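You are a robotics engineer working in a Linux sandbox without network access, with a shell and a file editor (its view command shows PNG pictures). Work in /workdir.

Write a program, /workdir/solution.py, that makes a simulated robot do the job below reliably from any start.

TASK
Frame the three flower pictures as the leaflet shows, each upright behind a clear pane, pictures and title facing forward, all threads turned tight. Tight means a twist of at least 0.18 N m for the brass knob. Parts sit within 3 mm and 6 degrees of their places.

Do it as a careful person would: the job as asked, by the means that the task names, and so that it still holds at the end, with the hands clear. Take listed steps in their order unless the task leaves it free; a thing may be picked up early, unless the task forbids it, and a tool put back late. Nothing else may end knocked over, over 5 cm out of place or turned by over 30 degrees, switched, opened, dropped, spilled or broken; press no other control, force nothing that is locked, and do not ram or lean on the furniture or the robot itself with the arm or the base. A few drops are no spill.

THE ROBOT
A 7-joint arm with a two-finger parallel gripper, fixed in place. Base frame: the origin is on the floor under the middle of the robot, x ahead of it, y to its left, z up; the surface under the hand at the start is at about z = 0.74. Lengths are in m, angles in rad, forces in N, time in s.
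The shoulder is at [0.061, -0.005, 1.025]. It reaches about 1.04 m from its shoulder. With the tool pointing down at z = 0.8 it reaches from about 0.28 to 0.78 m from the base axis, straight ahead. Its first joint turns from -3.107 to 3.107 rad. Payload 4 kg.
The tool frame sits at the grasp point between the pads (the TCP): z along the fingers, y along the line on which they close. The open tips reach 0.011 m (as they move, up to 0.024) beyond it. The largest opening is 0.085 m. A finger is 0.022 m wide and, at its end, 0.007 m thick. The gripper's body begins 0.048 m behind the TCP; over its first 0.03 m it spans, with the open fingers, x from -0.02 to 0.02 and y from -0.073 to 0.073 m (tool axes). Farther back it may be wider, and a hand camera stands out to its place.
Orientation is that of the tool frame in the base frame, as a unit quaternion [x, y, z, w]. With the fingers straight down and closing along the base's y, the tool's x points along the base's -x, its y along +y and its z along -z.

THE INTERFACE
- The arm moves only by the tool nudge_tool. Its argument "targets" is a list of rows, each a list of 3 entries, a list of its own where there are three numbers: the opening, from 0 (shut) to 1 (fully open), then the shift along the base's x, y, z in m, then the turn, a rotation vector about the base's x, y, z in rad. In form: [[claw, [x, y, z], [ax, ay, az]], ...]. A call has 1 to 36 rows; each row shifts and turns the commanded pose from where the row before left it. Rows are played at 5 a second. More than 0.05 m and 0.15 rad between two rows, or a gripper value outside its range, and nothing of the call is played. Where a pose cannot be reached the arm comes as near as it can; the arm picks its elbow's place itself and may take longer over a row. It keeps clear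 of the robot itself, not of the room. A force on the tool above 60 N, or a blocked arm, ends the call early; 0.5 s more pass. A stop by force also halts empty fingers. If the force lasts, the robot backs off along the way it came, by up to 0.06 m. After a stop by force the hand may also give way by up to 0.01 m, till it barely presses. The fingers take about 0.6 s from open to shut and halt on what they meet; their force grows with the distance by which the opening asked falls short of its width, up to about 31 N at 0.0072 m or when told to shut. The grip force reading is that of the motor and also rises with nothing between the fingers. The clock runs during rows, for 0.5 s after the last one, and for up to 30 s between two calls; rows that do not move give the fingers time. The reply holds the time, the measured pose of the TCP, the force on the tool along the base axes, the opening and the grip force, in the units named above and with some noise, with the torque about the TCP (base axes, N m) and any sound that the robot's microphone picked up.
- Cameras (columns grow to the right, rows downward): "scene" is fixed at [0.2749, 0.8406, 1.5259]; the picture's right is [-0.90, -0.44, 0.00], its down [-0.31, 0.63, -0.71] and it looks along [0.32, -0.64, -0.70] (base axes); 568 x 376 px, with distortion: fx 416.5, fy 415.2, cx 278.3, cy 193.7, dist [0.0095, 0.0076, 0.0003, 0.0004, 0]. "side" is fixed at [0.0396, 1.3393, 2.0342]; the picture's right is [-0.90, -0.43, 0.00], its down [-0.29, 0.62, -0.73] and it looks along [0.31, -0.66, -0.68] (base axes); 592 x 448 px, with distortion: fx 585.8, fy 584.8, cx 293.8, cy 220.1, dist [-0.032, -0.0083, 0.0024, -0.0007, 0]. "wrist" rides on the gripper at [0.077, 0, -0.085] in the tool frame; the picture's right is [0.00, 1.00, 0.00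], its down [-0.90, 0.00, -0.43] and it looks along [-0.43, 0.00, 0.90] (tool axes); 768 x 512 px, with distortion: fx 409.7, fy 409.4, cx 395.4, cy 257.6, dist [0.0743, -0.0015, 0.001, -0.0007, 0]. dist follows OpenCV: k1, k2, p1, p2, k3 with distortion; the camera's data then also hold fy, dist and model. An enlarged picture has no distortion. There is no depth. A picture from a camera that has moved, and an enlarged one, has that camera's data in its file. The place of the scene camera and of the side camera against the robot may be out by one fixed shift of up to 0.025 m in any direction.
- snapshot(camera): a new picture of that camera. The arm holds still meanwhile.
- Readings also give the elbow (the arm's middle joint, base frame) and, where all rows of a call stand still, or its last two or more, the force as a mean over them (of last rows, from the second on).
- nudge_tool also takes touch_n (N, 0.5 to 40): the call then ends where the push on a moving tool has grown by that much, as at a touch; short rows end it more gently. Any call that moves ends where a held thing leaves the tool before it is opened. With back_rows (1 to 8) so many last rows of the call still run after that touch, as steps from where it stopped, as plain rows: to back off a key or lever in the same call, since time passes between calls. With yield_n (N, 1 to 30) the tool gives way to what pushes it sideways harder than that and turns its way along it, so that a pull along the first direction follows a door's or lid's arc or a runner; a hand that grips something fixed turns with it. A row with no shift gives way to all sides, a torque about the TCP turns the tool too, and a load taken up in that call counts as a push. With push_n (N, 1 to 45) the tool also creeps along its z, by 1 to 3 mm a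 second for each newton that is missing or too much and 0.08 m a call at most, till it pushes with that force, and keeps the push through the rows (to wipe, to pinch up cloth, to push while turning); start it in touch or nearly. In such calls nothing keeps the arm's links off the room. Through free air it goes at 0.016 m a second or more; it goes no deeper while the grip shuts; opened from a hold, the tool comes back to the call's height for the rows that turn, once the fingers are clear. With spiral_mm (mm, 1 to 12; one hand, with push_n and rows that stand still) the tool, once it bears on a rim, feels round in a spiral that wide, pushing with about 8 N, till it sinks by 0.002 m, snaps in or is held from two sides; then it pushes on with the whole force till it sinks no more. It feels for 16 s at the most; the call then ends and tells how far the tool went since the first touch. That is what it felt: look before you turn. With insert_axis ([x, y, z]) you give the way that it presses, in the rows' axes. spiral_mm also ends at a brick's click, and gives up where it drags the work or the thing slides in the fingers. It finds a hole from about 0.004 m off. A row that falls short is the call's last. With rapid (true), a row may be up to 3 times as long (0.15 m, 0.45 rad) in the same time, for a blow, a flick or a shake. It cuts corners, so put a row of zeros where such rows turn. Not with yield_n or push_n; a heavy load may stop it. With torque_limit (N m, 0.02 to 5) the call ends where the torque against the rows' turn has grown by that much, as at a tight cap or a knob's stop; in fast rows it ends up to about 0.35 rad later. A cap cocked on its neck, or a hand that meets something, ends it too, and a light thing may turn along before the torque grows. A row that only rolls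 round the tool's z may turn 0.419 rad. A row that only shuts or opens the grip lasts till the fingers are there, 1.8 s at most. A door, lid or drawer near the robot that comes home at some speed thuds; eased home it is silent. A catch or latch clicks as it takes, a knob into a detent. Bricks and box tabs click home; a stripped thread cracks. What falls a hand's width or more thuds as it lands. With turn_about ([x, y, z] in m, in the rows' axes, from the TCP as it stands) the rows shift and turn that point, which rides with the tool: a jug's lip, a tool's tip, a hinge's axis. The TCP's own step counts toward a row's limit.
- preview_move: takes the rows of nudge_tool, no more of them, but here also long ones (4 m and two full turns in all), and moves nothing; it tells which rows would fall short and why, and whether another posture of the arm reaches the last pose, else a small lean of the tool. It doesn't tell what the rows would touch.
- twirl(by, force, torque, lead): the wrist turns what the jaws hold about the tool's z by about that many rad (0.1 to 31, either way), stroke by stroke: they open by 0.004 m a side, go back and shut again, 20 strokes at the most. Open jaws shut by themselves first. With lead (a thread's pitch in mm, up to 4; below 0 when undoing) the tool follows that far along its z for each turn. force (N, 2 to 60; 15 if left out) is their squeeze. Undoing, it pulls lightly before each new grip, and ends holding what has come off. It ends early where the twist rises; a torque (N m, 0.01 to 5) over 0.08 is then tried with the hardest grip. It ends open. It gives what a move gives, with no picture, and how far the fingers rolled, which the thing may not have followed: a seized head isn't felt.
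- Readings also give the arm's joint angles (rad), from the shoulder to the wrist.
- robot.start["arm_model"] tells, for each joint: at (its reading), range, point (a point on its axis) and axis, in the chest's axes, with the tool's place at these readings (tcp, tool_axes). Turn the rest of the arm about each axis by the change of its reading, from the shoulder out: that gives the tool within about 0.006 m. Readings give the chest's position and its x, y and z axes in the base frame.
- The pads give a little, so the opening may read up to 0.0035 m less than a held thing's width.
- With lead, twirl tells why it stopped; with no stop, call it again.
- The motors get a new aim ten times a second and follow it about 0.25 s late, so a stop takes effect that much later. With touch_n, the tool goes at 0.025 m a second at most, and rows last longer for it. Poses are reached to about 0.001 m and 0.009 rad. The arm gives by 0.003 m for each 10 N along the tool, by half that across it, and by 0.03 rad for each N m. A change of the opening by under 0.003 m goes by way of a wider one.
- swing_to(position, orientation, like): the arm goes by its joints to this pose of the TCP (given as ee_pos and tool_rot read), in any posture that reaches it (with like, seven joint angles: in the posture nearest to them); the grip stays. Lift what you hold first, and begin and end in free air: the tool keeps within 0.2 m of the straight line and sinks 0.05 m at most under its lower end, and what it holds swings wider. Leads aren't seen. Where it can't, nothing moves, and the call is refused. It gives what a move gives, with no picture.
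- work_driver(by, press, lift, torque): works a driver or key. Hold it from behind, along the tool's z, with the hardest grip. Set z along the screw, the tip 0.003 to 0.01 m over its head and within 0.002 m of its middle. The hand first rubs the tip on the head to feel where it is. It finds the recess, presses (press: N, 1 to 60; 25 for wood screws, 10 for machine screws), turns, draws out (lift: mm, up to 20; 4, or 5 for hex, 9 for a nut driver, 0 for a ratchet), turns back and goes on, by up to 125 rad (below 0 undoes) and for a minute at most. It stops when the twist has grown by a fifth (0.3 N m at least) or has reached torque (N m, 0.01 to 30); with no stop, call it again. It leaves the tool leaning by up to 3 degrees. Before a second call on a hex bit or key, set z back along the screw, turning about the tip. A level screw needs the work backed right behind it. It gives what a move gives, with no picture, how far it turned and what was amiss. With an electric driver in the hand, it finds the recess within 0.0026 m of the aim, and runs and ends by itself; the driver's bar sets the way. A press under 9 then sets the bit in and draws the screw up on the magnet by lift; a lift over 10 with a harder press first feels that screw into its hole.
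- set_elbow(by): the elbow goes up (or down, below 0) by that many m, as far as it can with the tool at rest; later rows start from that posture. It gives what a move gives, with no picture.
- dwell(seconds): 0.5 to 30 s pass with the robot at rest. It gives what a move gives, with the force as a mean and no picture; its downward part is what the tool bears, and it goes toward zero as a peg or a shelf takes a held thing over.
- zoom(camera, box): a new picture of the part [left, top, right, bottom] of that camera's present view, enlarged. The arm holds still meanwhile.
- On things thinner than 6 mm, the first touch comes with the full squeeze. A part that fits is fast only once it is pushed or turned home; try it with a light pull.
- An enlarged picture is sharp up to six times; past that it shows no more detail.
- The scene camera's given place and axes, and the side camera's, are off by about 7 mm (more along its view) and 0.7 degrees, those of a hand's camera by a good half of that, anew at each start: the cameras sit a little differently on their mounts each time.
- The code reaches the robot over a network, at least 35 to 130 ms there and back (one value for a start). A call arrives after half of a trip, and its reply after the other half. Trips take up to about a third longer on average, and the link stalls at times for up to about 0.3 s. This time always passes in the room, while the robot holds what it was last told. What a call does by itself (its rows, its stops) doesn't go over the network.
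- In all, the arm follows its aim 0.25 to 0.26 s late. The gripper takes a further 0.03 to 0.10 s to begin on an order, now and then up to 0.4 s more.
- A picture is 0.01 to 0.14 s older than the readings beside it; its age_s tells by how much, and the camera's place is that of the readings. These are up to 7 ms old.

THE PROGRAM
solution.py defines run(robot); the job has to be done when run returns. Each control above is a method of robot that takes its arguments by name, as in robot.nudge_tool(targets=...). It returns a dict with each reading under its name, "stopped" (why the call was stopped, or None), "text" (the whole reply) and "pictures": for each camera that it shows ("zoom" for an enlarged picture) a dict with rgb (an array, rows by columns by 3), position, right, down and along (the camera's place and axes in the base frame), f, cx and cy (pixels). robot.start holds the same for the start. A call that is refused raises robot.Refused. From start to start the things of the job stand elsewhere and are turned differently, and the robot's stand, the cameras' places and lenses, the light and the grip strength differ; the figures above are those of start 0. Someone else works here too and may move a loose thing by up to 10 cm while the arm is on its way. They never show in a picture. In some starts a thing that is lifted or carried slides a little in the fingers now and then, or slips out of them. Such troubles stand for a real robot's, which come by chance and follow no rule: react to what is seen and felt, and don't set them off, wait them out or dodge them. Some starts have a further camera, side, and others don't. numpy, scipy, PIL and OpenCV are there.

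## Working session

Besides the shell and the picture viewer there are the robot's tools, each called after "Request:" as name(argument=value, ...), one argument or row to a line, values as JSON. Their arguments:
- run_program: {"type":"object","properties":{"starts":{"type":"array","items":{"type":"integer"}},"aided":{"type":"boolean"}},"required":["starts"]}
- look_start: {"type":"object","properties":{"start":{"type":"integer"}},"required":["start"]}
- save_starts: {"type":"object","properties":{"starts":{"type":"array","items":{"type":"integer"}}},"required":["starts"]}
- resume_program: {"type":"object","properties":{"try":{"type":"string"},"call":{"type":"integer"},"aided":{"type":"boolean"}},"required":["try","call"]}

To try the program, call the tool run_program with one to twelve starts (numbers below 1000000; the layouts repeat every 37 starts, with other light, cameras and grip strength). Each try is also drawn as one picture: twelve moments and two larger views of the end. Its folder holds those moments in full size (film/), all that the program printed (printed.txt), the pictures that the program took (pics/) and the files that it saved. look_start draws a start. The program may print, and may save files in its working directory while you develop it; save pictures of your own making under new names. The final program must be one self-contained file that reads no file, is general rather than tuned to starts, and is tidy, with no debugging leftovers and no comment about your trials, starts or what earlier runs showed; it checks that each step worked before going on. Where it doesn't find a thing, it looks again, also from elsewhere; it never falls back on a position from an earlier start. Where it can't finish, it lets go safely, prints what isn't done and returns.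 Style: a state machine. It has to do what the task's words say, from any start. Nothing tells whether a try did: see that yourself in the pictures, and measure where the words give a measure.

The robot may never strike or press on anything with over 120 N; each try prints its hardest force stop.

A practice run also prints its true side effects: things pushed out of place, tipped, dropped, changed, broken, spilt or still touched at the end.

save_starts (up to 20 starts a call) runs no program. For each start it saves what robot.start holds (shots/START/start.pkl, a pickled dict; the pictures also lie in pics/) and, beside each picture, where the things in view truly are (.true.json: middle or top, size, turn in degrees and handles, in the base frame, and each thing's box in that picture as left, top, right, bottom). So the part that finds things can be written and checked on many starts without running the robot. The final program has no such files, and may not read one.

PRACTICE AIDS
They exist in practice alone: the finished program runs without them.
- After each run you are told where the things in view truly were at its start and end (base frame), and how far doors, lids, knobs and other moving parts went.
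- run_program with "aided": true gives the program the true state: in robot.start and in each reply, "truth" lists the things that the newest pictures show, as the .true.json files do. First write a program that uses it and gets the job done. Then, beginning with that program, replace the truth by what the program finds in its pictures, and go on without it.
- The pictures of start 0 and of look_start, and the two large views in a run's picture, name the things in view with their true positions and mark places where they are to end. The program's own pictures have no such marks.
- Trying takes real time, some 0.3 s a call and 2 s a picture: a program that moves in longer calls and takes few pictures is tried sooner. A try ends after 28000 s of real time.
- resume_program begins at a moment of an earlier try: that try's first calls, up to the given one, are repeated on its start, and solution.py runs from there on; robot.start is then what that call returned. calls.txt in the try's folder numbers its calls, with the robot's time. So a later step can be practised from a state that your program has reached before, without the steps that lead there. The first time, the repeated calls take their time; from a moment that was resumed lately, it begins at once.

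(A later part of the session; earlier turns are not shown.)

```bash
cd /workdir && cat src/e_room.py
```

```text
# ---------------------------------------------------------------------------------- finding the board and the leaflet

BOARD_LEVEL = 0.752     # about; the survey measures it
BOARD_MIDDLE = np.array([(BOARD_SPAN[0] + BOARD_SPAN[1]) / 2, 0])


def find_board(views, shoulder):
    """The board's rough pose and how well it matches: a warm board on a cool table, with a dark foot on it."""
    cell = 0.008
    x, y, _ = plane(pose(), 0, BOARD_MIDDLE, (0.195, 0.435), cell).transpose(2, 0, 1)
    pattern = np.zeros((*x.shape, 3), np.float32)
    for (x0, x1, y0, y1), tint in ((BOARD_SPAN, (0.3, 0.66, -0.13)), (FOOT_SPAN, (-0.3, 0.5, 0.2))):
        pattern[(x > x0) & (x < x1) & (y > y0) & (y < y1)] = tint
    points = plane(pose(), BOARD_LEVEL, shoulder[:2] + (0.4, 0), (1.05, 1.05), cell)
    total, count = 0, 0
    for view in views:
        tints, seen = tints_at(view, points)
        total, count = total + tints * seen[..., None], count + seen[..., None]
    image = total / np.maximum(count, 1)
    image = (image - np.median(image[count[..., 0] > 0], axis=0)) * (count > 0)
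    weights = np.array([0.4, 1, 2], np.float32)
    image, size = np.clip(image * weights, -0.7, 0.7).astype(np.float32), np.array(image.shape[1::-1])
    best = (0.0, pose())
    for degrees in range(0, 360, 2):
        back = cv2.getRotationMatrix2D(((size - 1) / 2).tolist(), degrees, 1)
        turned = cv2.warpAffine(image, back, size.tolist(), flags=cv2.INTER_LINEAR | cv2.WARP_INVERSE_MAP)
        _, match, _, corner = cv2.minMaxLoc(cv2.matchTemplate(turned, pattern * weights, cv2.TM_CCOEFF_NORMED))
        column, row = back @ (*(corner + (np.array(x.shape[::-1]) - 1) / 2), 1)
        board = shifted(turn(Z, degrees), points[0, 0] + (row * cell, column * cell, 0)) @ pose((*-BOARD_MIDDLE, 0))
        if match > best[0] and apply(inverse(board), shoulder)[0] < BOARD_SPAN[0]:
            best = (match, board)
    return best


def find_leaflet(views, board):
    """The leaflet's pose in the board's frame and by how much its white margin stands out."""
    x0, x1, y0, y1 = LEAFLET_SPAN
    rims = [np.vstack([np.linspace((a, c, 0), (b, d, 0), 10) for a, b, c, d in (
        (x0 + 0.02, x1 - 0.02, y0 - out, y0 - out), (x0 + 0.02, x1 - 0.02, y1 + out, y1 + out),
        (x0 - out, x0 - out, y0 + 0.02, y1 - 0.02), (x1 + out, x1 + out, y0 + 0.02, y1 - 0.02))])
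        for out in (-0.006, 0.007)]
    shifts = plane(pose(), 0, (BOARD_SPAN[1] + 0.11, 0), (0.12, 0.25), 0.006).reshape(-1, 1, 3)
    best = (-np.inf, pose())
    for degrees in range(-30, 31, 2):
        lean, total, count = turn(Z, degrees) @ LEAFLET_LEAN, 0, 0
        for view in views:
            (inner, seen), (outer, too) = (tints_at(view, apply(board, apply(lean, rim) + shifts)) for rim in rims)
            total, count = total + np.clip(inner - outer, -0.3, 0.3)[..., 0] * (seen & too), count + (seen & too)
        contrast = (total / np.maximum(count, 1)).mean(1)
        if contrast.max() > best[0]:
            best = (contrast.max(), shifted(lean, shifts[contrast.argmax(), 0]))
    return best


# ---------------------------------------------------------------------------------- the table top

SEEN = 0.55             # the share of its outline that must lie on edges for a thing to count as seen
CLEARLY_SEEN = 0.75
IN_STAND = [0.001, 0.002, 0.0003, 0.002, 0.005, 0.005]      # by how much a sheet may be off, in the board's axes
ON_TABLE = [0.004, 0.004, 0.0003, 0.002, 0.002, 0.03]
REGION = dict(middle=(-0.05, 0), reach=(0.28, 0.50))    # where on the table parts are looked for


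@dataclass(eq=False)
class Part:
    kind: Kind
    pose: np.ndarray
    place: Place = None     # set once the part sits in it

    @property
    def solid(self):
        return self.kind.solid.at(self.pose)

    @property
    def in_stand(self):
        return bool(self.kind.stands) and abs(self.pose[2, 2]) > 0.98


def extent(kind, where):
    """Half of the part's length along each axis of the frame in which its pose is given."""
    if kind is KNOB and where[2, 2] < 0.7:
        return np.array([0.015, 0.0125, 0.012])
    return np.abs(where[:3, :3]) @ kind.size / 2


def rests(kind, lie, spot):
    """How a part may rest about a spot of the board's frame: flat on board or table, or aslant over the board's edge."""
    half = extent(kind, lie)
    corners = Boxes.of_size(2 * half).at(spot).corners()[0, :, :2]
    beyond = np.c_[BOARD_SPAN[::2] - corners, corners - BOARD_SPAN[1::2]]
    edge = beyond.max(0).argmax()
    flat, overhang, poses = shifted(spot, half[2] * Z) @ lie, beyond[:, edge].max(), []
    if beyond.mean(0).max() < 0.006:
        poses.append(flat)
    if beyond.min(0).max() > -0.012:
        poses.append(shifted(flat, TABLE_LEVEL * Z))
    if overhang > 0.016 and beyond[:, edge].min() < 0 and kind is not KNOB:
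        outward = (-X, -Y, X, Y)[edge]
        hinge = pose(spot[:3, 3] - beyond[:, edge].mean() * outward)
        poses.append(hinge @ turn(np.cross(Z, outward), np.degrees(np.arcsin(-TABLE_LEVEL / overhang))) @ inverse(hinge) @ flat)
    return poses


def look_alikes(kind, where):
    """This pose and those that a lying post's many parallel edges let it be taken for."""
    if kind is not POST or abs(where[2, 2]) > 0.5:
        return [where]
    rolled = where @ turn(Z, 90)
    rolled = shifted(rolled, (extent(kind, rolled) - extent(kind, where)) * Z)
    return [shifted(lying, aside * np.cross(Z, where[:3, 2])) for lying in (where, rolled) for aside in (0, -0.004, 0.004, -0.008, 0.008)]


def likeness(stuff, tints):
    """From -1 to 1: how much these tints, taken against the board's, look like the stuff."""
    _, warmth, purple = np.moveaxis(tints, -1, 0)
    amount = (purple + 0.27 * warmth) / 0.15 if stuff == "walnut" else np.minimum(warmth / 0.5, -purple / 0.25)
    return 2 * np.clip(amount, 0, 1) - 1


class Room:
    """What is known of the things on the table."""

    def __init__(self, board, leaflet):
        self.board = self.foot = board
        self.leaflet = leaflet      # in the board's frame
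        self.tint = None            # the board's
        self.parts = []
        self.unknown = []           # poses of sheets in stands that have not been told apart yet
        self.doubtful = []          # parts that were not seen well enough
        self.tried = []             # places to which a part has been brought

    def obstacles(self, without=None):
        things = sum((p.solid for p in self.parts if p is not without), STANDS.at(self.board) + FOOT_BODY.at(self.foot))
        return GROUND.at(self.board) + things.grown(0.001) + LEAFLET.solid.grown(0.01).at(self.board @ self.leaflet)

    def blockers(self, without=None, frame=True):
        """What hides edges."""
        ground = (GROUND[1:] + STANDS).grown(-0.001).at(self.board)
        return sum((p.solid for p in self.parts if p is not without and p.kind is not PANE and (frame or not p.place)),
                   ground + FOOT_BODY.grown(-0.0008).at(self.foot) if frame else ground)

    def masks(self):
        """What hides the ground or could be taken for a part."""
        things = STANDS.at(self.board) + FOOT_BODY.at(self.foot) + LEAFLET.solid.at(self.board @ self.leaflet)
        things = sum((FERN.solid.at(where) for where in self.unknown), things)
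        return sum((p.solid for p in self.parts if p.kind is not PANE), things).grown(0.0015)

    def missing(self):
        return Counter(place.kind for place in PLACES) - Counter(part.kind for part in self.parts)

    def target(self, place):
        return self.foot @ place.pose

    def unfilled(self):
        return [place for place in PLACES if all(part.place is not place for part in self.parts)]

    def loose(self, *kinds):
        return [part for part in self.parts if part.kind in kinds and part.place is None]

    def before(self, place):
        """The room as it will be when the first place of this kind has its turn."""
        room, turn_of = copy.copy(self), [p.kind for p in PLACES].index(place.kind)
        room.parts = [Part(p.kind, self.target(p), p) for p in PLACES[:turn_of]] + self.loose(*(p.kind for p in PLACES[turn_of:]))
        return room

    def level(self, where):
        """The board's axes at a pose's position."""
        return pose(where[:3, 3], self.board[:3, :3])

    # Measuring the board and the foot.

    def measure(self, views):
        """Fits the board, the foot and the wrist camera's mounting; gives the share seen."""
        where, _ = fit_outline(PLAIN_FIXTURE, self.board, views, [0.01] * 3 + [0.0005, 0.0005, 0.03],
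                               [0.014, 0.01, 0.008, 0.006, 0.004, 0.003, 0.002, 0.0015],
                               mount_spread=[0.004] * 3 + [0.005] * 3)
        self.board, share = fit_outline(FIXTURE, where, views, [0.003] * 3 + [0.0005, 0.0005, 0.005],
                                        [0.0015, 0.001, 0.001], mount_spread=[0.002] * 3 + [0.003] * 3)
        self.foot, leaflet = self.board, self.board @ self.leaflet
        leaflet, seen = fit_outline(LEAFLET, leaflet, views, [0.01, 0.01, 0.001, 0.005, 0.02, 0.03],
                                    [0.014, 0.01, 0.006, 0.004, 0.003, 0.002], self.blockers(), self.level(leaflet))
        note("leaflet", seen, off(self.board @ self.leaflet, leaflet, self.level(leaflet)))
        if seen > CLEARLY_SEEN:
            self.leaflet = inverse(self.board) @ leaflet
        samples = [tints_at(view, plane(self.board, 0, BOARD_MIDDLE, (0.16, 0.4), 0.01), self.masks()) for view in views]
        self.tint = np.median(np.vstack([tints[seen] for tints, seen in samples]), axis=0)
        return share

    def frame(self):
        """The foot with the parts that sit on it, as one shape."""
        places = [p.place for p in self.parts if p.place and p.kind is not PANE]
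        outlines = [p.kind.outline + np.r_[p.pose[:3, 3], 0, 0, 0, 0] for p in places if p.kind.stuff == "walnut"]
        return Shape(np.vstack([FOOT.outline, *outlines]), sum((p.kind.solid.at(p.pose) for p in places), FOOT.solid))

    def fit_foot(self, views, tries=1):
        """The foot's pose and the share seen; after the first try it is sought ever farther from where it was."""
        frame, blockers, random, fits = self.frame(), self.blockers(frame=False), np.random.default_rng(0), []
        spread = np.array([0.005, 0.005, 0, 0, 0, 0.03])
        for far in np.linspace(0, 3, tries):
            start = max(fits, key=lambda fit: fit[1])[0] if len(fits) % 2 else self.foot
            reaches = ([0.01, 0.006, 0.004] if far else []) + [0.003, 0.002, 0.001]
            fits.append(fit_outline(frame, start @ twist(far * spread * random.uniform(-1, 1, 6)), views, spread, reaches, blockers))
            if fits[-1][1] > CLEARLY_SEEN:
                break
        where, share = max(fits, key=lambda fit: fit[1])
        return fit_outline(Shape(FOOT.outline, frame.solid), where, views, spread / 5, [0.001] * 2, blockers)[0], share

    def move_foot(self, where):
        for part in self.parts:
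            if part.place:
                part.pose = where @ inverse(self.foot) @ part.pose
        self.foot = where

    # Finding parts.

    def take_stock(self, views, least_share):
        """Adds the missing parts that the views show."""
        self.doubtful = []
        self.find_standing(views)
        self.find_placed(views, least_share)
        for kind in (RAIL, POST, KNOB):
            if kind in self.missing():
                self.find_lying(kind, views, least_share)

    def fit_upright(self, kind, start, views, without=None):
        """Fits a part that stands about so, and may sit too high."""
        return fit_outline(kind, start, views, [0.001, 0.001, 0.004, 0.01, 0.01, 0.03], [0.003, 0.002, 0.001, 0.001],
                           self.blockers(without))

    def find_placed(self, views, least_share):
        """A part that was lost on the way to its place may sit in it, or be stuck part of the way in."""
        for place in self.tried:
            if place.kind in self.missing() and place in self.unfilled():
                kind, target = place.kind, self.target(place)
                fits = [self.fit_upright(kind, shifted(target, rise * Z), views) for rise in np.arange(0, place.entry + 0.003, 0.005)]
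                where, share = max(fits, key=lambda fit: fit[1] - distance(fit[0], target))
                note("placed?", kind.name, round(share, 2), off(target, where))
                if len(views) > 1 and share > least_share and np.linalg.norm((where - target)[:2, 3]) < 0.004:
                    self.parts.append(Part(kind, target, place) if place.seats(target, where) else Part(kind, where))

    def free_stands(self, kind, without=None):
        poses = [self.board @ pose((x, y, kind.size[2] / 2)) for x, y in kind.stands]
        return [where for where in poses if all(distance(where, p.pose) > 0.015 for p in self.parts if p is not without)]

    def standing(self, kind, views):
        """For each stand that is not known to be taken: the pose of such a sheet in it, and whether one shows there."""
        blockers = self.blockers()
        poses = [fit_outline(kind, start, views, IN_STAND, [0.002, 0.0015, 0.001], blockers)[0]
                 for start in self.free_stands(kind)]
        fits = sorted(((best_share(kind, where, views, blockers), where) for where in poses), key=lambda fit: -fit[0])
        note("standing", kind.name, [round(share, 2) for share, _ in fits])
        return [(where, share > 0.45) for share, where in fits]

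    def find_standing(self, views):
        """Pictures are told by their fronts; once they are all known, the other sheets of their size are panes."""
        if PLATE in self.missing():
            self.parts += [Part(PLATE, where) for where, shows in self.standing(PLATE, views) if shows]
        sheets = self.standing(PANE, views) if self.missing().keys() & {PANE, *FRONTS} else []
        matches = [(match, kind, where, half_turn) for where, _ in sheets for half_turn in HALF_TURNS
                   for kind, match in self.fronts_at(where @ half_turn, views).items()]
        note("fronts", [(round(float(m[0]), 2), m[1].name[:4]) for m in sorted(matches, key=lambda match: -match[0])[:7]])
        for match, kind, where, half_turn in sorted(matches, key=lambda found: -found[0]):
            if match > 0.8 and kind in self.missing():
                self.parts.append(Part(kind, where @ half_turn))
                sheets = [sheet for sheet in sheets if sheet[0] is not where]
        self.unknown = [where for where, shows in sheets if shows]
        if not self.missing().keys() & FRONTS.keys():
            self.parts += [Part(PANE, where) for where in self.unknown[:self.missing()[PANE]]]
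            self.unknown = []

    def fronts_at(self, where, views, without=None):
        """For each picture, up to 1: how well its front matches what the views show on the front of a sheet."""
        z, y = np.meshgrid(np.linspace(0.042, -0.042, 36), np.linspace(0.038, -0.038, 30), indexing="ij")
        points, matches = apply(where, np.stack([0 * y - 0.0015, y, z], -1)), dict.fromkeys(FRONTS, 0.0)
        for view in views:
            seen = view.sees(points.reshape(-1, 3), view.hand + self.blockers(without)).reshape(6, 6, 5, 6).all((1, 3))
            if seen.mean() > 0.6 and -where[:3, 0] @ unit(view.eye - where[:3, 3]) > 0.2:
                patches = tints_at(view, points)[0].reshape(6, 6, 5, 6, 3).mean((1, 3))[seen][:, 1:]
                patches -= patches.mean(0)
                for kind, front in FRONTS.items():
                    match = patches.ravel() @ unit((front[seen] - front[seen].mean(0)).ravel())
                    matches[kind] = max(matches[kind], match / np.hypot(np.linalg.norm(patches), 0.3))
        return matches

    def likely_spots(self, kind, lie, views):
        """Where in the board's frame, and turned how, the views show a patch of the part's stuff and size."""
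        cell, half, masks = 0.003, extent(kind, lie), self.masks()
        points, total, count = plane(pose(), half[2], cell=cell, **REGION), 0, 0
        for view in views:
            tints, seen = tints_at(view, apply(self.board, points), masks)
            total, count = total + likeness(kind.stuff, tints - self.tint) * seen, count + seen
        image = (total / np.maximum(count, 1)).astype(np.float32)
        offsets = plane(pose(), 0, (0, 0), [np.hypot(*half[:2]) + 0.016] * 2, cell)
        turns = [turn(Z, degrees) for degrees in np.linspace(0, 180, round(8 + 500 * half[:2].max()), endpoint=False)]
        scores = []
        for yaw in turns:
            beyond = (np.abs(apply(inverse(yaw), offsets)[..., :2]) - half[:2]).max(-1)
            inner, ring = beyond < 0, (beyond > 0.004) & (beyond < 0.014)
            scores.append(cv2.filter2D(image, -1, np.float32(inner / inner.sum() - 0.5 * ring / ring.sum()),
                                       borderType=cv2.BORDER_CONSTANT))
        score, yaws = np.max(scores, axis=0), np.argmax(scores, axis=0)
        peaks = np.argwhere((score == cv2.dilate(score, np.ones((11, 11)))) & (score > 0.4))
        return [(score[i, j], shifted(turns[yaws[i, j]], points[i, j] * (1, 1, 0))) for i, j in peaks]

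    def looks_like(self, kind, where, views):
        """From -1 to 1: how much the views show the part's stuff along its middle."""
        axis = np.eye(3)[kind.size.argmax()] * kind.size.max()
        middle = circle(0.008 * Z, 0.007, 15)[:, :3] if kind is KNOB else np.linspace(-0.4 * axis, 0.4 * axis, 15)
        points, masks, values = apply(where, middle), self.masks(), []
        for view in views:
            tints = view.sample(view.log, view.project(points)[None])[0] @ TINTS
            values += list(likeness(kind.stuff, tints - self.tint)[view.sees(points, masks + view.hand)])
        return sum(values) / (len(values) + 3)

    def find_lying(self, kind, views, least_share):
        spots = [(score, lie, spot) for lie in kind.lies for score, spot in self.likely_spots(kind, lie, views)]
        fits = []
        for score, lie, spot in sorted(spots, key=lambda found: -found[0])[:20]:
            spins = range(0, 360, 45) if kind is KNOB and lie[2, 2] < 0.7 else [0]
            for start in (self.board @ rest for degrees in spins for rest in rests(kind, lie, spot @ turn(Z, degrees))):
                if any(share > CLEARLY_SEEN and not kind.solid.at(where).clear_of(kind.solid.at(start), 0)
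                       for where, share in fits) or self.looks_like(kind, start, views) < 0.1:
                    continue
                fits.append(self.fit_lying(kind, start, views, [0.008, 0.006, 0.004, 0.003, 0.002, 0.001]))
                note("  cand", kind.name, round(float(score), 2), apply(inverse(self.board), start[:3, 3]), start[2, :3], round(fits[-1][1], 2), off(start, fits[-1][0], self.level(start)), self.looks_like(kind, start, views), self.looks_like(kind, fits[-1][0], views)) if LOUD else 0
        for where, share in sorted(fits, key=lambda fit: -fit[1]):
            if share > 0.4 and kind in self.missing() and kind.solid.at(where).gap(self.obstacles()[2:]) > -0.012 \
                    and self.looks_like(kind, where, views) > 0.3:
                where, share = max((self.fit_lying(kind, start, views, [0.003, 0.002, 0.001, 0.001])
                                    for start in look_alikes(kind, where)), key=lambda fit: fit[1])
                share = (share + best_share(kind, where, views, self.blockers())) / 2
                note("found" if share > least_share else "weak", kind.name, round(share, 2), apply(inverse(self.board), where[:3, 3]))
                (self.parts if share > least_share else self.doubtful).append(Part(kind, where))

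    def fit_lying(self, kind, start, views, reaches):
        """Fits a part that rests about so. One that lies flat stays flat."""
        aslant = 0.3 < np.abs(start[:3, :3].T @ self.board[:3, 2]).max() < 0.9999 and kind is not KNOB
        spread = [0.006, 0.006] + ([0.003, 0.1, 0.1] if aslant else [0, 0, 0]) + [0.004 / extent(kind, start).max()]
        return fit_outline(kind, start, views, spread, reaches, self.blockers(), self.level(start))

    def loose_near(self, part):
        """The part and the loose ones that lie round it."""
        return [part] + [p for p in self.parts if p is not part and not p.place and not p.kind.stands
                         and np.linalg.norm((p.pose - part.pose)[:2, 3]) < 0.1]

    def hiding_places(self, focus):
        """Patches worth looking at for the missing parts: their middles, normals and weights."""
        missing, patches = self.missing(), []
        if missing.keys() - {PANE, PLATE, *FRONTS} or focus is not None:
            for point in plane(self.board, 0.015, cell=0.03, **REGION).reshape(-1, 3):
                outside = np.abs(apply(inverse(self.board), point)[:2] - BOARD_MIDDLE) - (0.2, 0.41)
                near = 0 if focus is None else 8 * np.exp(-np.sum((point - focus)[:2] ** 2) / 0.12 ** 2)
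                patches.append((point, Z, (1 if outside.max() < 0 else 0.2) + near))
        patches += [(corner, Z, 40) for part in self.doubtful if part.kind in missing
                    for corner in part.kind.solid.at(shifted(part.pose, 0.002 * Z)).corners().reshape(-1, 3)[:8]]
        patches += [(corner, Z, 30) for place in self.unfilled() if place.kind in missing and place in self.tried
                    for corner in place.kind.solid.at(shifted(self.target(place), 0.002 * Z)).corners()[0, 1::2]]
        stands = self.unknown if missing.keys() & FRONTS.keys() and self.unknown else []
        stands = stands or [where for kind in missing if kind.stands for where in self.free_stands(kind)]
        for where, side, y, z in itertools.product(stands, (-1, 1), (-0.03, 0.03), (-0.03, 0.04)):
            patches.append((apply(where, np.array([side * 0.003, y, z])), side * where[:3, 0], 12 if side < 0 else 1))
        return [np.array(column) for column in zip(*patches)]

    # Places for putting a part down.

    def spots(self, part):
        """Free stands or free places on the board, each with a cost."""
        kind, obstacles, found = part.kind, self.obstacles(part)[2:], []
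        if kind.stands:
            return [(where @ half_turn, 0.0) for where in self.free_stands(kind, part) for half_turn in HALF_TURNS[:2]]
        low, high = np.array(BOARD_SPAN[::2]) + 0.008, np.array(BOARD_SPAN[1::2]) - 0.008
        random = np.random.default_rng(0)
        for _ in range(2500):
            rest = turn(Z, 15 * random.integers(24)) @ kind.alike[random.integers(len(kind.alike))]
            half = extent(kind, rest)
            xy = random.uniform(low, high)
            if (xy - half[:2] > low).all() and (xy + half[:2] < high).all():
                spot = self.board @ shifted(rest, (*xy, half[2]))
                gap = kind.solid.at(spot).gap(obstacles)
                if gap > 0.012:
                    found.append((spot, 15 * (0.03 - gap)))
            if len(found) == 120:
                break
        return found
```

```bash
cd /workdir && cat src/c_vision.py src/f_plan.py
```

```text
# ---------------------------------------------------------------------------------- pictures

class View:
    """A picture with its camera. Views of one camera share the array with its mounting error."""

    def __init__(self, picture, mount, opening=None):
        self.rgb = np.asarray(picture["rgb"])
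        self.log = cv2.GaussianBlur(np.log(self.rgb.astype(np.float32) + 12), (0, 0), 0.7)
        self.layers = [self.log]    # an edge counts where it shows in each of them
        self.given = pose(picture["position"], np.column_stack([picture[k] for k in ("right", "down", "along")]))
        self.focal = np.array([picture["f"], picture.get("fy", picture["f"])])
        self.centre = np.array([picture["cx"], picture["cy"]])
        self.dist = picture.get("dist", np.zeros(5))
        self.size = np.array(self.rgb.shape[1::-1])
        self.mount = mount
        self.opening = opening      # of the fingers in a picture of the wrist camera

    @property
    def tool(self):
        return self.given @ inverse(CAMERA)

    @property
    def hand(self):
        return NO_BOXES if self.opening is None else hand(self.opening, 0.002).grown(0.0003).at(self.tool)

    @property
    def pose(self):
        return self.given @ twist(self.mount)

    @property
    def eye(self):
        return self.pose[:3, 3]

    def pixels(self, local):
        """Where points given in the camera's frame show."""
        x, y = np.clip(local[:, :2] / np.maximum(local[:, 2:], 1e-3), -2, 2).T
        k1, k2, p1, p2, k3 = self.dist
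        r = x * x + y * y
        scale = 1 + r * (k1 + r * (k2 + r * k3))
        return self.centre + self.focal * np.column_stack([x * scale + 2 * p1 * x * y + p2 * (r + 2 * x * x),
                                                           y * scale + 2 * p2 * x * y + p1 * (r + 2 * y * y)])

    def project(self, points):
        return self.pixels(apply(inverse(self.pose), points))

    def inside(self, pixels, border=4):
        return np.all((pixels > border) & (pixels < self.size - 1 - border), axis=1)

    def moved_to(self, tool):
        """The wrist camera's view from another pose of the tool, for telling what it would show."""
        view = copy.copy(self)
        view.given = tool @ CAMERA
        return view

    def joined(self, other):
        """The view with only those edges that the other has at the same pixels, as of a thing that rides with the camera."""
        view = copy.copy(self)
        view.layers = self.layers + other.layers
        return view

    def sees(self, points, boxes=NO_BOXES):
        seen = self.inside(self.project(points)) & ((points - self.eye) @ self.pose[:3, 2] > 0.02)
        seen[seen] = ~boxes.hide(self.eye, points[seen])
        return seen

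    def cover(self, boxes):
        """The mask of the pixels that the boxes cover."""
        mask = np.zeros(self.rgb.shape[:2], np.uint8)
        local = apply(inverse(self.pose), boxes.corners())
        pixels = self.pixels(local[local[..., 2].min(1) > 0.005].reshape(-1, 3))
        for corners in np.round(pixels).astype(np.int32).reshape(-1, 8, 2):
            cv2.fillConvexPoly(mask, cv2.convexHull(corners), 1)
        return mask

    def sample(self, image, pixels):
        grid = pixels.astype(np.float32)
        return cv2.remap(image, grid[..., 0], grid[..., 1], cv2.INTER_LINEAR, borderMode=cv2.BORDER_REPLICATE)

    def edges_near(self, pixels, normals, reach):
        """For each pixel, how far along its normal the best edge lies, and how strong it is."""
        steps = np.arange(-np.ceil(reach) - 1, np.ceil(reach) + 1.1, 0.5)
        across = pixels[:, None] + steps[:, None] * normals[:, None]
        along = (normals[:, ::-1] * (1, -1))[:, None]
        profile = np.array([sum(self.sample(layer, across + k * along) for k in range(-2, 3)) / 5 for layer in self.layers])
        slope = profile[:, :, 2:] - profile[:, :, :-2]
        grey = slope.mean(3, keepdims=True)
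        strength = np.linalg.norm(grey + 2 * (slope - grey), axis=3).min(0)
        before, here, after = strength[:, :-2], strength[:, 1:-1], strength[:, 2:]
        merit = ((here > before) & (here >= after)) * here * np.exp(-(steps[2:-2] / reach) ** 2)
        best = (np.arange(len(pixels)), merit.argmax(1))
        before, here, after = before[best], here[best], after[best]
        offset = steps[2:-2][best[1]] + 0.25 * (before - after) / np.minimum(before - 2 * here + after, -1e-6)
        return offset, here * (merit[best] > 0)


def visible_outline(view, outline, where, boxes):
    """The outline's points that the view shows, with their normals in the picture and their size of a pixel."""
    points, tangents = apply(where, outline[:, :3]), outline[:, 3:6] @ where[:3, :3].T
    side = np.cross(tangents, unit(points - view.eye))
    points = points + outline[:, 6:] * unit(side)
    seen = view.sees(points, boxes) & (np.linalg.norm(side, axis=1) > 0.12)
    points, tangents = points[seen], tangents[seen]
    pixels = view.project(points)
    normals = unit(view.project(points + 1e-4 * tangents) - pixels)[:, ::-1] * (1, -1)
    return points, pixels, normals, (points - view.eye) @ view.pose[:3, 2] / view.focal[0]


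def fit_outline(shape, start, views, spread, reaches, others=NO_BOXES, frame=None, mount_spread=0.0):
    """Moves a shape till its outline lies on the edges in the views.

    spread: how far it may be from start, as three shifts and three turns in frame (its own if
    left out). reaches: how far edges are looked for, in m, round by round. With mount_spread the
    mounting error of the views' camera is fitted too. Gives the pose and the share of the visible
    outline that lies on an edge, for that one of the shape's axes along which it is least.
    """
    frame = start if frame is None else frame
    mount = views[0].mount
    scale = np.r_[spread, np.broadcast_to(mount_spread, 6)]
    state, first_mount, share = np.zeros(12), mount.copy(), 0.0

    def placed():
        return frame @ twist(state[:6] * scale[:6]) @ inverse(frame) @ start

    for reach in reaches:
        where = placed()
        boxes = others + shape.solid.grown(-0.0004).at(where)
        rows, misses, limits, found, holds = [], [], [], [], []
        sights = [(view, shape.outline, where, boxes + view.hand, 1) for view in views]
        if np.any(mount_spread):
            sights += [(view, finger_outline(view.opening), view.tool, NO_BOXES, 0)
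                       for view in views if view.opening and view.opening > 0.02]
        for view, outline, at, blockers, moving in sights:
            points, pixels, normals, size = visible_outline(view, outline, at, blockers)
            if len(points) < 4:
                continue
            offset, strength = view.edges_near(pixels, normals, max(2.0, reach / np.median(size)))
            slope = np.column_stack([np.sum((view.project(points + 1e-5 * axis) - pixels) * normals, 1)
                                     for axis in (X, Y, Z)]) * size[:, None] / 1e-5
            row = []
            for origin, sign in ((frame, moving), (view.pose, -1)):
                row += [sign * slope @ origin[:3, :3], sign * np.cross(points - origin[:3, 3], slope) @ origin[:3, :3]]
            rows.append(np.hstack(row) * scale)
            misses.append(offset * size)
            limits.append(np.maximum(size, 0.0005))
            found.append(strength > 0.035)
            holds.append(moving * (slope @ where[:3, :3]) ** 2)
        if not rows:
            return where, 0.0
        rows, misses, limits, found, holds = map(np.concatenate, (rows, misses, limits, found, holds))
        step = np.zeros(12)
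        for softness in np.geomspace(reach, reach / 4, 6):
            left = misses - rows @ step
            weight = found / (1 + (left / np.maximum(softness, 0.4 * limits)) ** 2) ** 2 / (2 * limits) ** 2
            step = np.linalg.solve(rows.T @ (rows * weight[:, None]) + np.eye(12), rows.T @ (weight * misses) - state)
        state += step
        mount[:] = first_mount + state[6:] * scale[6:]
        on_edge = found & (np.abs(misses - rows @ step) < 1.2 * limits)
        share = float(np.min((on_edge @ holds + 4 * on_edge.mean()) / (holds.sum(0) + 4)))
    return placed(), share


def best_share(shape, where, views, others):
    """The share of the outline that lies on edges, in the best of the views that show most of the shape."""
    points = apply(where, shape.outline[:, :3])
    return max((fit_outline(shape, where, [view], [0.0005] * 3 + [0] * 3, [0.001], others)[1]
                for view in views if view.sees(points, view.hand).mean() > 0.8), default=0.0)


TINTS = np.array([[1 / 3, 1, 1], [1 / 3, 0, -2], [1 / 3, -1, 1]], np.float32)   # log RGB to light, warmth, purple


def plane(frame, height, middle, reach, cell):
    """A grid of points on a level plane: rows run along the frame's x and columns along its y."""
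    xs, ys = (m + cell * np.arange(-round(r / cell), round(r / cell) + 1) for m, r in zip(middle, reach))
    return apply(frame, np.stack(np.broadcast_arrays(xs[:, None], ys, height), -1))


def tints_at(view, points, blockers=NO_BOXES):
    """The tints that a view shows at a grid of points, and where it shows them."""
    pixels = view.project(points.reshape(-1, 3))
    seen = view.inside(pixels).reshape(points.shape[:-1])
    pixels = pixels.reshape(*points.shape[:-1], 2)
    seen &= view.sample(view.cover(view.hand.grown(0.002) + blockers), pixels) == 0
    return view.sample(view.log, pixels) @ TINTS, seen & ((points - view.eye) @ view.pose[:3, 2] > 0)


# ---------------------------------------------------------------------------------- planning

STANDOFF = 0.07         # from here the hand looks at a part before it goes in
LIFT = 0.03
NARROW_PLAY = 0.006     # for the fingers, where a part lies close to something
REGRASP_COST = 1.5
EARLY_COST = 1.0
TROUBLE_COST = 1.2      # of a pose of the tool like one at which a step has failed


@dataclass(eq=False)
class Transfer:
    """One pick and put: with the part seen as turned by alike, the hand takes it by grasp and brings it to target."""
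    part: Part
    alike: np.ndarray
    grasp: Grasp
    target: np.ndarray
    place: Place            # None where the part is only put down
    fall: float
    cost: float

    @property
    def pick(self):
        return self.part.pose @ self.alike @ self.grasp.tool

    @property
    def entry(self):
        return self.place.entry if self.place else self.part.kind.slot_depth


def backed(tool, by):
    return tool @ pose(-by * Z)


class Planner:
    """Chooses among the grasps for one part."""

    def __init__(self, arm, room, part, troubles=(), grasps=None):
        self.arm, self.room, self.part, self.kind, self.troubles = arm, room, part, part.kind, troubles
        self.obstacles = room.obstacles(part)
        self.grasps = grasps or self.kind.grasps
        self.tools = np.array([g.tool for g in self.grasps])
        self.costs = np.array([g.cost for g in self.grasps])
        self.checked = {}

    def strain(self, where, rise, among=slice(None)):
        tools = where @ self.tools[among]
        strain = np.max([self.arm.strain(t) for t in (tools, backed(tools, STANDOFF), pose(rise * Z) @ tools)], axis=0)
        return strain + sum(TROUBLE_COST * ((np.abs(tools - trouble) * (1, 1, 1, 8)).max((1, 2)) < 0.2)
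                            for trouble in self.troubles)

    def has_room(self, where, index):
        """Whether the hand can come and go for this grasp."""
        key = (where.tobytes(), index)
        if key not in self.checked:
            grasp = self.grasps[index]
            tool, spare = where @ grasp.tool, 0.4 * (grasp.play - NARROW_PLAY)
            poses = [backed(tool, by) for by in (0, 0.02, 0.045, STANDOFF)] + [shifted(tool, LIFT * Z)]
            self.checked[key] = (hand(grasp.width, spare).at(tool).clear_of(self.obstacles, 0.0012)
                                 and hand(grasp.opening, spare).at(poses).clear_of(self.obstacles, 0.0012)
                                 and hand(grasp.opening, 0.001).at(grasp.tool).clear_of(self.kind.solid, 0.0012))
        return self.checked[key]

    def endings(self, place):
        """The grasps that can set the part into its place, the best first: their indices, costs and the part's falls."""
        target = self.room.target(place)
        costs = self.costs + [self.kind.tilt_cost(g) for g in self.grasps] + self.strain(target, place.entry + 0.035)
        falls = np.full(len(costs), np.inf)
        for index in np.flatnonzero(np.isfinite(costs)):
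            falls[index] = next((fall for fall in np.arange(0, self.kind.fall + 0.001, 0.004)
                                 if self.has_room(shifted(target, (fall - 0.002) * Z), index)), np.inf)
        costs += 8 * falls
        indices = np.argsort(costs)[:np.isfinite(costs).sum()]
        return indices, costs[indices], falls[indices]

    def best(self, where, indices, costs):
        """The cheapest of these grasps with which the part can be taken from where: (cost, alike, rank)."""
        totals = np.array([costs + self.strain(where @ alike, LIFT, indices) for alike in self.kind.alike])
        for flat in np.argsort(totals, axis=None)[:np.isfinite(totals).sum()]:
            which, rank = np.unravel_index(flat, totals.shape)
            if self.has_room(where @ self.kind.alike[which], indices[rank]):
                return totals[which, rank], self.kind.alike[which], rank
        return np.inf, None, None

    def transfer(self, place):
        """The next pick and put towards the place: straight there, or by way of a spot for a new grip."""
        indices, costs, falls = self.endings(place)
        cost, alike, rank = self.best(self.part.pose, indices, costs)
        straight = None if alike is None else Transfer(self.part, alike, self.grasps[indices[rank]],
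                                                       self.room.target(place), place, falls[rank], cost)
        if cost < costs.min(initial=np.inf) + REGRASP_COST:
            return straight
        return self.detour(place, self, cost) or straight

    def detour(self, place, later, limit=np.inf):
        """The pick and put to a spot from which the later planner can bring the part to its place, if under the limit."""
        indices, costs, _ = later.endings(place)
        strains = self.strain(self.part.pose, LIFT)
        firsts = np.array([i for i in np.flatnonzero(np.isfinite(strains)) if self.has_room(self.part.pose, i)], int)
        if len(firsts) == 0 or len(indices) == 0:
            return None
        options, chosen = [], None
        for spot, extra in self.room.spots(self.part):
            first = self.costs[firsts] + strains[firsts] + self.strain(spot, LIFT, firsts) + REGRASP_COST + extra
            second = min(np.min(costs + later.strain(spot @ alike, LIFT, indices)) for alike in self.kind.alike)
            options.append((first.min() + second, first, spot))
        for bound, first, spot in sorted(options, key=lambda option: option[0])[:60]:
            if bound >= limit - 0.1:
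                break
            rank = next((r for r in np.argsort(first)[:np.isfinite(first).sum()] if self.has_room(spot, firsts[r])), None)
            total = np.inf if rank is None else first[rank] + later.best(spot, indices, costs)[0]
            if total < limit:
                limit, chosen = total, Transfer(self.part, pose(), self.grasps[firsts[rank]], spot, None, 0.0, total)
        return chosen

    def parking(self):
        """The best spot for putting the part down with the first grasp, or None."""
        options = [(extra + self.strain(spot, LIFT)[0] + 2 * distance(spot, self.arm.pose), spot)
                   for spot, extra in self.room.spots(self.part)]
        return next((spot for cost, spot in sorted(options, key=lambda option: option[0])
                     if np.isfinite(cost) and self.has_room(spot, 0)), None)


def awkward_grasps(part):
    """For a part that the usual grasps cannot get at: narrow ones, and ones that only serve to take it elsewhere."""
    kind = part.kind
    grasps = [replace(grasp, play=NARROW_PLAY, cost=grasp.cost + 1) for grasp in kind.grasps]
    along, up = np.eye(3)[kind.size.argmax()], np.eye(3)[np.abs(part.pose[2, :3]).argmax()]
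    if kind not in (RAIL, POST) or along @ up:
        return grasps
    up = up * np.sign(part.pose[2, :3] @ up)
    across = np.cross(along, up)
    length, width, height = (abs(kind.size @ axis) for axis in (along, across, up))
    for cant, side, tilt in itertools.product((0, -9, 9, -17, 17), (1, -1), range(-60, 61, 10)):
        rotation = (turn(along, cant) @ turn(across, tilt))[:3, :3] @ np.column_stack([side * along, side * across, -up])
        down, slant = apply(turn(along, cant), -up), abs(np.sin(np.radians(cant)))
        level = (width * slant + height * up @ down) / 2 - 0.011 * abs(np.sin(np.radians(tilt)))
        for shift, depth, play in itertools.product(np.linspace(-0.3, 0.3, 7), (0.0035, 0.006, 0.009), (NARROW_PLAY, 0.011)):
            if depth > 0.004 or abs(tilt) <= 10:
                tips = shift * length * along + (level + depth) * down
                cost = 1 + 0.01 / depth + 0.01 / play + 5 * slant + 20 * length * abs(shift) + abs(tilt) / 100
                grasps.append(Grasp(pose(tips - tip_reach(width) * rotation[:, 2], rotation),
                                    width + 0.6 * height * slant, np.inf, cost, play))
    return grasps


def next_transfer(arm, room, place, troubles):
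    """The best pick and put towards filling the place, or None."""
    for awkward in (False, True):
        options = [Planner(arm, room, part, troubles, awkward and awkward_grasps(part)).transfer(place)
                   for part in room.loose(place.kind)]
        if any(options):
            return min(filter(None, options), key=lambda option: option.cost)
    return None


def early_transfer(arm, room, troubles):
    """A pick and put for a part that the hand could hardly get at once the frame stands before it, or None."""
    for part in room.loose(RAIL, KNOB):
        place = next(place for place in PLACES if place.kind is part.kind)
        later = Planner(arm, room.before(place), part)
        plan = later.transfer(place)
        transfer = Planner(arm, room, part, troubles).detour(place, later, plan.cost - EARLY_COST if plan else np.inf)
        if transfer is None and plan is None:
            transfer = Planner(arm, room, part, troubles, awkward_grasps(part)).detour(place, later)
        if transfer:
            return transfer
    return None


# ---------------------------------------------------------------------------------- places to look from

def camera_over(frame, point, away, bearing, tilt):
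    """The tool pose from which the wrist camera looks at a point; bearing and tilt are taken in the frame."""
    rotation = (frame @ turn(Z, bearing) @ turn(Y, -tilt))[:3, :3] @ FORWARD
    camera = pose(rotation=rotation) @ CAMERA
    return pose(point - away * camera[:3, 2] - camera[:3, 3], rotation)


def stance(arm, obstacles, frame, point, away, bearing, tilt):
    """The easy pose that comes nearest to looking at a point of the frame in this way."""
    options = []
    for farther, aside, steeper in itertools.product((0, -0.05, 0.05), range(-60, 61, 15), range(-45, 46, 15)):
        tool = camera_over(frame, apply(frame, np.array(point)), away + farther, bearing + aside, tilt - steeper)
        options.append((abs(farther) / 0.1 + abs(aside) / 40 + abs(steeper) / 40 + arm.strain(tool), tool))
    for cost, tool in sorted(options, key=lambda option: option[0]):
        if np.isfinite(cost) and hand(arm.claw).at(tool).clear_of(obstacles, 0.02):
            return tool
    raise Setback("there is no place to look from")


def shown(view, points, normals, blockers):
    """Which of these patches a view shows from near enough and squarely enough."""
    rays = view.eye - points
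    good = (np.linalg.norm(rays, axis=1) < 0.55) & (np.sum(unit(rays) * normals, 1) > 0.5)
    good &= view.inside(view.project(points), 30)
    good[good] = view.sees(points[good], blockers + view.hand.grown(0.004))
    return good


def vantage(arm, room, obstacles, views, points, normals, weights):
    """The easy pose from which the wrist camera shows most of what the views so far have missed."""
    random, blockers = np.random.default_rng(len(views)), room.blockers()
    weights = weights * 0.25 ** sum(shown(view, points, normals, blockers) for view in views)
    ahead, options = unit((room.board[:3, 3] - arm.shoulder)[:2]), []
    for point in points[random.choice(len(points), 400, p=weights / weights.sum())]:
        bearing = np.degrees(np.arctan2(*(point - arm.shoulder)[1::-1])) + random.uniform(-70, 70)
        tool = camera_over(pose(), point, random.uniform(0.25, 0.42), bearing, random.uniform(-15, 75))
        tool = tool @ pose(-random.uniform(0, 0.1) * X)
        strain, facing = arm.strain(tool), unit((backed(tool, arm.hand_length)[:3, 3] - arm.shoulder)[:2]) @ ahead
        if strain < 1 and facing > 0.3 and hand(arm.claw).at(tool).clear_of(obstacles, 0.02):
            gain = weights[shown(arm.last_view.moved_to(tool), points, normals, blockers)].sum()
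            options.append((gain * (1 - 0.4 * strain - 0.3 * distance(tool, arm.pose)), tool))
    if not options:
        raise Setback("there is no place to look from")
    return max(options, key=lambda option: option[0])[1]
```

```bash
cd /workdir && cat build.py dev/ed.py dev/harness.py dev/run2.py dev/truth.py dev/lib.py; ls dev runs | head -120
```

```text
import glob,sys
s=''.join(open(f).read() for f in sorted(glob.glob('/workdir/src/*.py')))
for a in sys.argv[1:]:
    s+='\n'+(open(a).read() if a.endswith('.py') else a)+'\n'
open('/workdir/solution.py','w').write(s.rstrip()+'\n')
def sub(f,a,b):
    f='/workdir/'+f; s=open(f).read(); assert s.count(a)==1,(f,s.count(a),a[:80]); open(f,'w').write(s.replace(a,b))
def between(f,a,b,new):
    f='/workdir/'+f; s=open(f).read(); assert s.count(a)==1,(f,s.count(a),a); i=s.index(a); j=s.index(b,i+1) if b else len(s); open(f,'w').write(s[:i]+new+s[j:])
# ---- dev harness (not part of the final program)
import pickle, io, time, traceback
np.set_printoptions(precision=3, suppress=True, linewidth=220)
def off(a, b, frame=None):
    f = a if frame is None else frame
    c = inverse(f) @ b @ inverse(a) @ f
    if frame is not None and distance(frame, a) > 0.13: c[:3, 3] = (b[:3, 3] - a[:3, 3]) @ f[:3, :3]
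    return "[" + " ".join(f"{v:.1f}" for v in c[:3, 3] * 1e3) + " | " + " ".join(f"{v:.0f}" for v in turn_between(pose(), c) * 1e3) + "]"
SPY = None; QUIET = 0
def note(*a):
    print(f"#{SPY.n} t{SPY.t:.0f}" if SPY else "", *[f"{v:.3f}" if isinstance(v, float) else str(v).replace("\n", " | ") for v in a], file=SPY.file if SPY else None, flush=True) if not QUIET else 0
class Spy:
    def __init__(s, robot, n=0):
        s.r, s.n, s.t, s.log, s.Refused, s.start, s.truth = robot, n, 0, [], robot.Refused, robot.start, robot.start.get('truth')
        s.file = open('notes.txt', 'w')
    def __getattr__(s, name):
        def call(**kw):
            s.n += 1
            try: r = getattr(s.r, name)(**kw)
            except s.Refused as e:
                note('REFUSED', name, str(e)[:150]); s.n -= 1; raise
            s.t = r.get('time', s.t)
            if r.get('pictures') and r.get('truth'): s.truth = r['truth']
            s.log.append((s.n, name, kw, {k: v for k, v in r.items() if k != 'pictures'}))
            if name == 'preview_move' and 'fall short' in r['text']: note('PREVIEW', r['text'][:200])
            for l in r['text'].split('\n'):
                if any(w in l for w in ('sound', 'heard', 'crack', 'click', 'thud', 'microphone')): note('SOUND', l)
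            if name == 'set_elbow': note('ELBOW', r['elbow'], r['joint angles'], r['ee_pos'], r['text'][:100])
            return r
        return call
NAMED = {'POST': POST, 'PANE': PANE, 'PLATE': PLATE, 'RAIL': RAIL, 'KNOB': KNOB, **{f'PIC{i}': p for i, p in enumerate((FERN, ROSE, POPPY))}, **{f'PL{i}': p for i, p in enumerate(PLACES)}}
def dumps(x):
    f = io.BytesIO(); p = pickle.Pickler(f)
    def pid(o):
        if isinstance(o, Spy): return 'robot'
        if isinstance(o, type) and o.__name__ in globals() and globals()[o.__name__] is o and o.__module__ == Job.__module__: return 'class ' + o.__name__
        return next((k for k, v in NAMED.items() if v is o), None)
    p.persistent_id = pid; p.dump(x); return f.getvalue()
def loads(b, robot=None):
    u = pickle.Unpickler(io.BytesIO(b))
    u.persistent_load = lambda k: robot if k == 'robot' else globals()[k[6:]] if k.startswith('class ') else NAMED[k]
    return u.load()
LOUD=0
def true_report(job):
    T=SPY.start.get('truth')
    if not T: return
    F=true_fixture(T); r=job.room; note('board err',off(F,r.board)); tp=true_parts(T,F)
    for p in r.parts:
        q=min((q for q in tp if q.kind is p.kind),key=lambda q:distance(q.pose,p.pose),default=None)
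        if q is None or distance(q.pose,p.pose)>.002: note('   ERR',p.kind.name,q and ((p.pose[:3,3]-q.pose[:3,3])@F[:3,:3]*1e3).round(1))
def run(robot):
    global SPY
    SPY = Spy(robot); job = Job(SPY); saved = {}; state = job.locate; first = True; t0=time.time()
    if globals().get('ONLY'): keep=[PLACES[i] for i in ONLY]
    try:
        while state:
            name = state.__name__
            if SPY.t > globals().get('LIMIT', 1700): note('TIME LIMIT'); break
            if name == 'choose' and first:
                first = False; true_report(job)
                if globals().get('SURVEY_ONLY'): break
                if globals().get('ONLY'):
                    Room.missing=(lambda all_: lambda s: Counter(p.kind for p in all_) - Counter(p.kind for p in s.parts))(list(PLACES)); PLACES[:] = keep
            views, job.views, lv, job.arm.last_view = job.views, [], job.arm.last_view, None
            saved[SPY.n] = (name, dumps(job.__dict__)); job.views, job.arm.last_view = views, lv
            if name not in ('screw','grasp','insert','align','release','verify','approach'): note('==', name, f'real {time.time()-t0:.0f}')
            try: state = state()
            except (Setback, robot.Refused) as e:
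                note('SETBACK in', name, e)
                if job.held is not None or name in ('grasp',): SPY.snapshot(camera='scene')
                state = job.after(e)
    except Exception:
        print(traceback.format_exc())
    job.views = []; job.arm.last_view = None
    saved[SPY.n] = ('end', dumps(job.__dict__))
    pickle.dump(dict(saved=saved, log=SPY.log), open('dev.pkl', 'wb'))
KINDS={'grooved post':POST,'fern picture':FERN,'rose picture':ROSE,'poppy picture':POPPY,'acrylic pane':PANE,'top rail':RAIL,'brass knob':KNOB,'title plate':PLATE}
def true_fixture(T):
    t=[x for x in T if x['name']=='title plate'][0]
    F=turn(Z,t['yaw']+90); F[:3,3]=np.array(t['centre'])+F[:3,:3]@[.18,-.1,-.011]; return F
def true_parts(T,F):
    out=[]
    for t in T:
        if t['name'] not in KINDS: continue
        k=KINDS[t['name']]; R=turn(Z,t['yaw']+90)
        if t['tilt']:
            s=1
            if k is RAIL: s=np.sign(apply(inverse(F),np.array(t['centre']))[0])*np.sign(R[:3,0]@F[:3,0])
            R=R@turn(Y,s*t['tilt'])
        out.append(Part(k,pose(t['centre'],R[:3,:3])))
    return out
import glob,sys,json,os,pickle,time
for f in sorted(glob.glob('/workdir/src/*.py')): exec(compile(open(f).read(),f,'exec'))
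np.set_printoptions(precision=3,suppress=True,linewidth=200)
def shot(s):
    st=pickle.load(open(f'/workdir/shots/{s}/start.pkl','rb'))
    T={}
    for c in ('scene','side','wrist'):
        p=f'/workdir/shots/{s}/pics/000_{c}.true.json'
        if os.path.exists(p):
            for x in json.load(open(p))['things']: T[(x['name'],tuple(x['centre']))]=x
    return st,list(T.values())
exec(open('/workdir/dev/truth.py').read())
exec(open('/workdir/dev/harness.py').read())
def runlog(run):
    d=pickle.load(open(f'/workdir/runs/{run}/dev.pkl','rb')); return d
def tool_of(r): return pose(r['ee_pos'],Rotation.from_quat(r['tool_rot']).as_matrix())
def runviews(run,mount,cam='wrist'):
    """call number -> View"""
    d=runlog(run); fs=sorted((f for f in glob.glob(f'/workdir/runs/{run}/pics/*_{cam}.json') if not os.path.basename(f).startswith('000')),key=lambda f:int(os.path.basename(f).split('_')[0]))
    calls=[c for c in d['log'] if (c[1]=='snapshot' and c[2]['camera']==cam) or (cam=='zoom' and c[1]=='zoom')]; out={}
    for f,c in zip(fs[len(fs)-len(calls):],calls):
        j=json.load(open(f)); j['rgb']=cv2.imread(f[:-4]+'png')[...,::-1].copy(); r=[x[3] for x in d['log'] if x[0]<c[0] and 'ee_pos' in x[3]][-1]; t=tool_of(r)
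        out[c[0]]=View(j,mount,float(np.clip(r['opening'],0,.085))); out[c[0]].ee=t; out[c[0]].reply=r; out[c[0]].truth=c[3].get('truth')
    if cam=='wrist':
        b=np.median([v.ee[:3,3]-(v.given@inverse(CAMERA))[:3,3] for v in out.values()],axis=0)
        for v in out.values(): v.given=shifted(v.given,b)
    return out
def state(run,n):
    s=runlog(run)['saved']; k=max(k for k in s if k<=n); return loads(s[k][1])
def draw(v,sh,F,sc=1,others=NO_BOXES,im=None,col=(0,255,0)):
    if im is None: im=cv2.resize(v.rgb,None,fx=sc,fy=sc,interpolation=cv2.INTER_CUBIC)
    for u in visible_outline(v,sh.outline,F,others+v.hand+sh.solid.grown(-.0004).at(F))[1]: cv2.circle(im,tuple(np.round(((u+.5)*sc-.5)*16).astype(int)),14,col,-1,cv2.LINE_AA,4)
    return im
def save(im,f='/workdir/pics/m.png'): cv2.imwrite(f,np.ascontiguousarray(im[...,::-1]))
def grid(ims,cols):
    ims=list(ims)+[np.zeros_like(ims[0])]*(-len(ims)%cols); return np.vstack([np.hstack(ims[i:i+cols]) for i in range(0,len(ims),cols)])

def cviews(s,mount):
    S=pickle.load(open(f'/workdir/dev/C{s}.pkl','rb')); vs=[View(S[k],mount,0.0) for k in 'abcdef']
    o=np.median([S[k]['p']-v.tool[:3,3] for k,v in zip('abcdef',vs)],axis=0)
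    vs.append(View(S['start']['wrist'],mount,.085))
    for v in vs: v.given=shifted(v.given,o)
    return pose(S['O'],S['Y']),S['truth'],vs

def endstate(run):
    s=runlog(run)['saved']; return loads(s[max(s)][1])
def survey_set(run):
    S=endstate(run); V=runviews(run,S['arm'].mount); T=shot(int(run.split('start')[1]))[1]; r=S['room']
    return S,r,list(V.values()),true_parts(T,r.board)
LOUD=0
dev:
C1.pkl
C16.pkl
C3.pkl
C5.pkl
S4.pkl
S5.pkl
base.py
dls.py
e1.py
e2.py
e3.py
e4.py
ed.py
exp_swing.py
fake.py
fit1.pkl
geo.py
harness.py
k1.py
k2.py
lib.py
m0.npy
mont.py
run1.py
run2.py
sets.pkl
truth.py
x1.py

runs:
002_start0
003_start0
004_start0
005_start0
006_start1
006_start16
006_start3
006_start5
007_start0
008_start0
009_start0
010_start0
011_start0
012_start5
013_start12
013_start15
013_start17
013_start18
013_start19
013_start2
013_start4
013_start5
014_start1
014_start16
014_start5
015_start1
015_start11
015_start12
015_start16
015_start19
015_start2
015_start5
015_start7
016_start1
016_start16
017_start1
017_start19
018_start1
018_start2
018_start5
019_start0
019_start1
019_start10
019_start19
019_start3
019_start4
019_start6
019_start7
019_start8
019_start9
```

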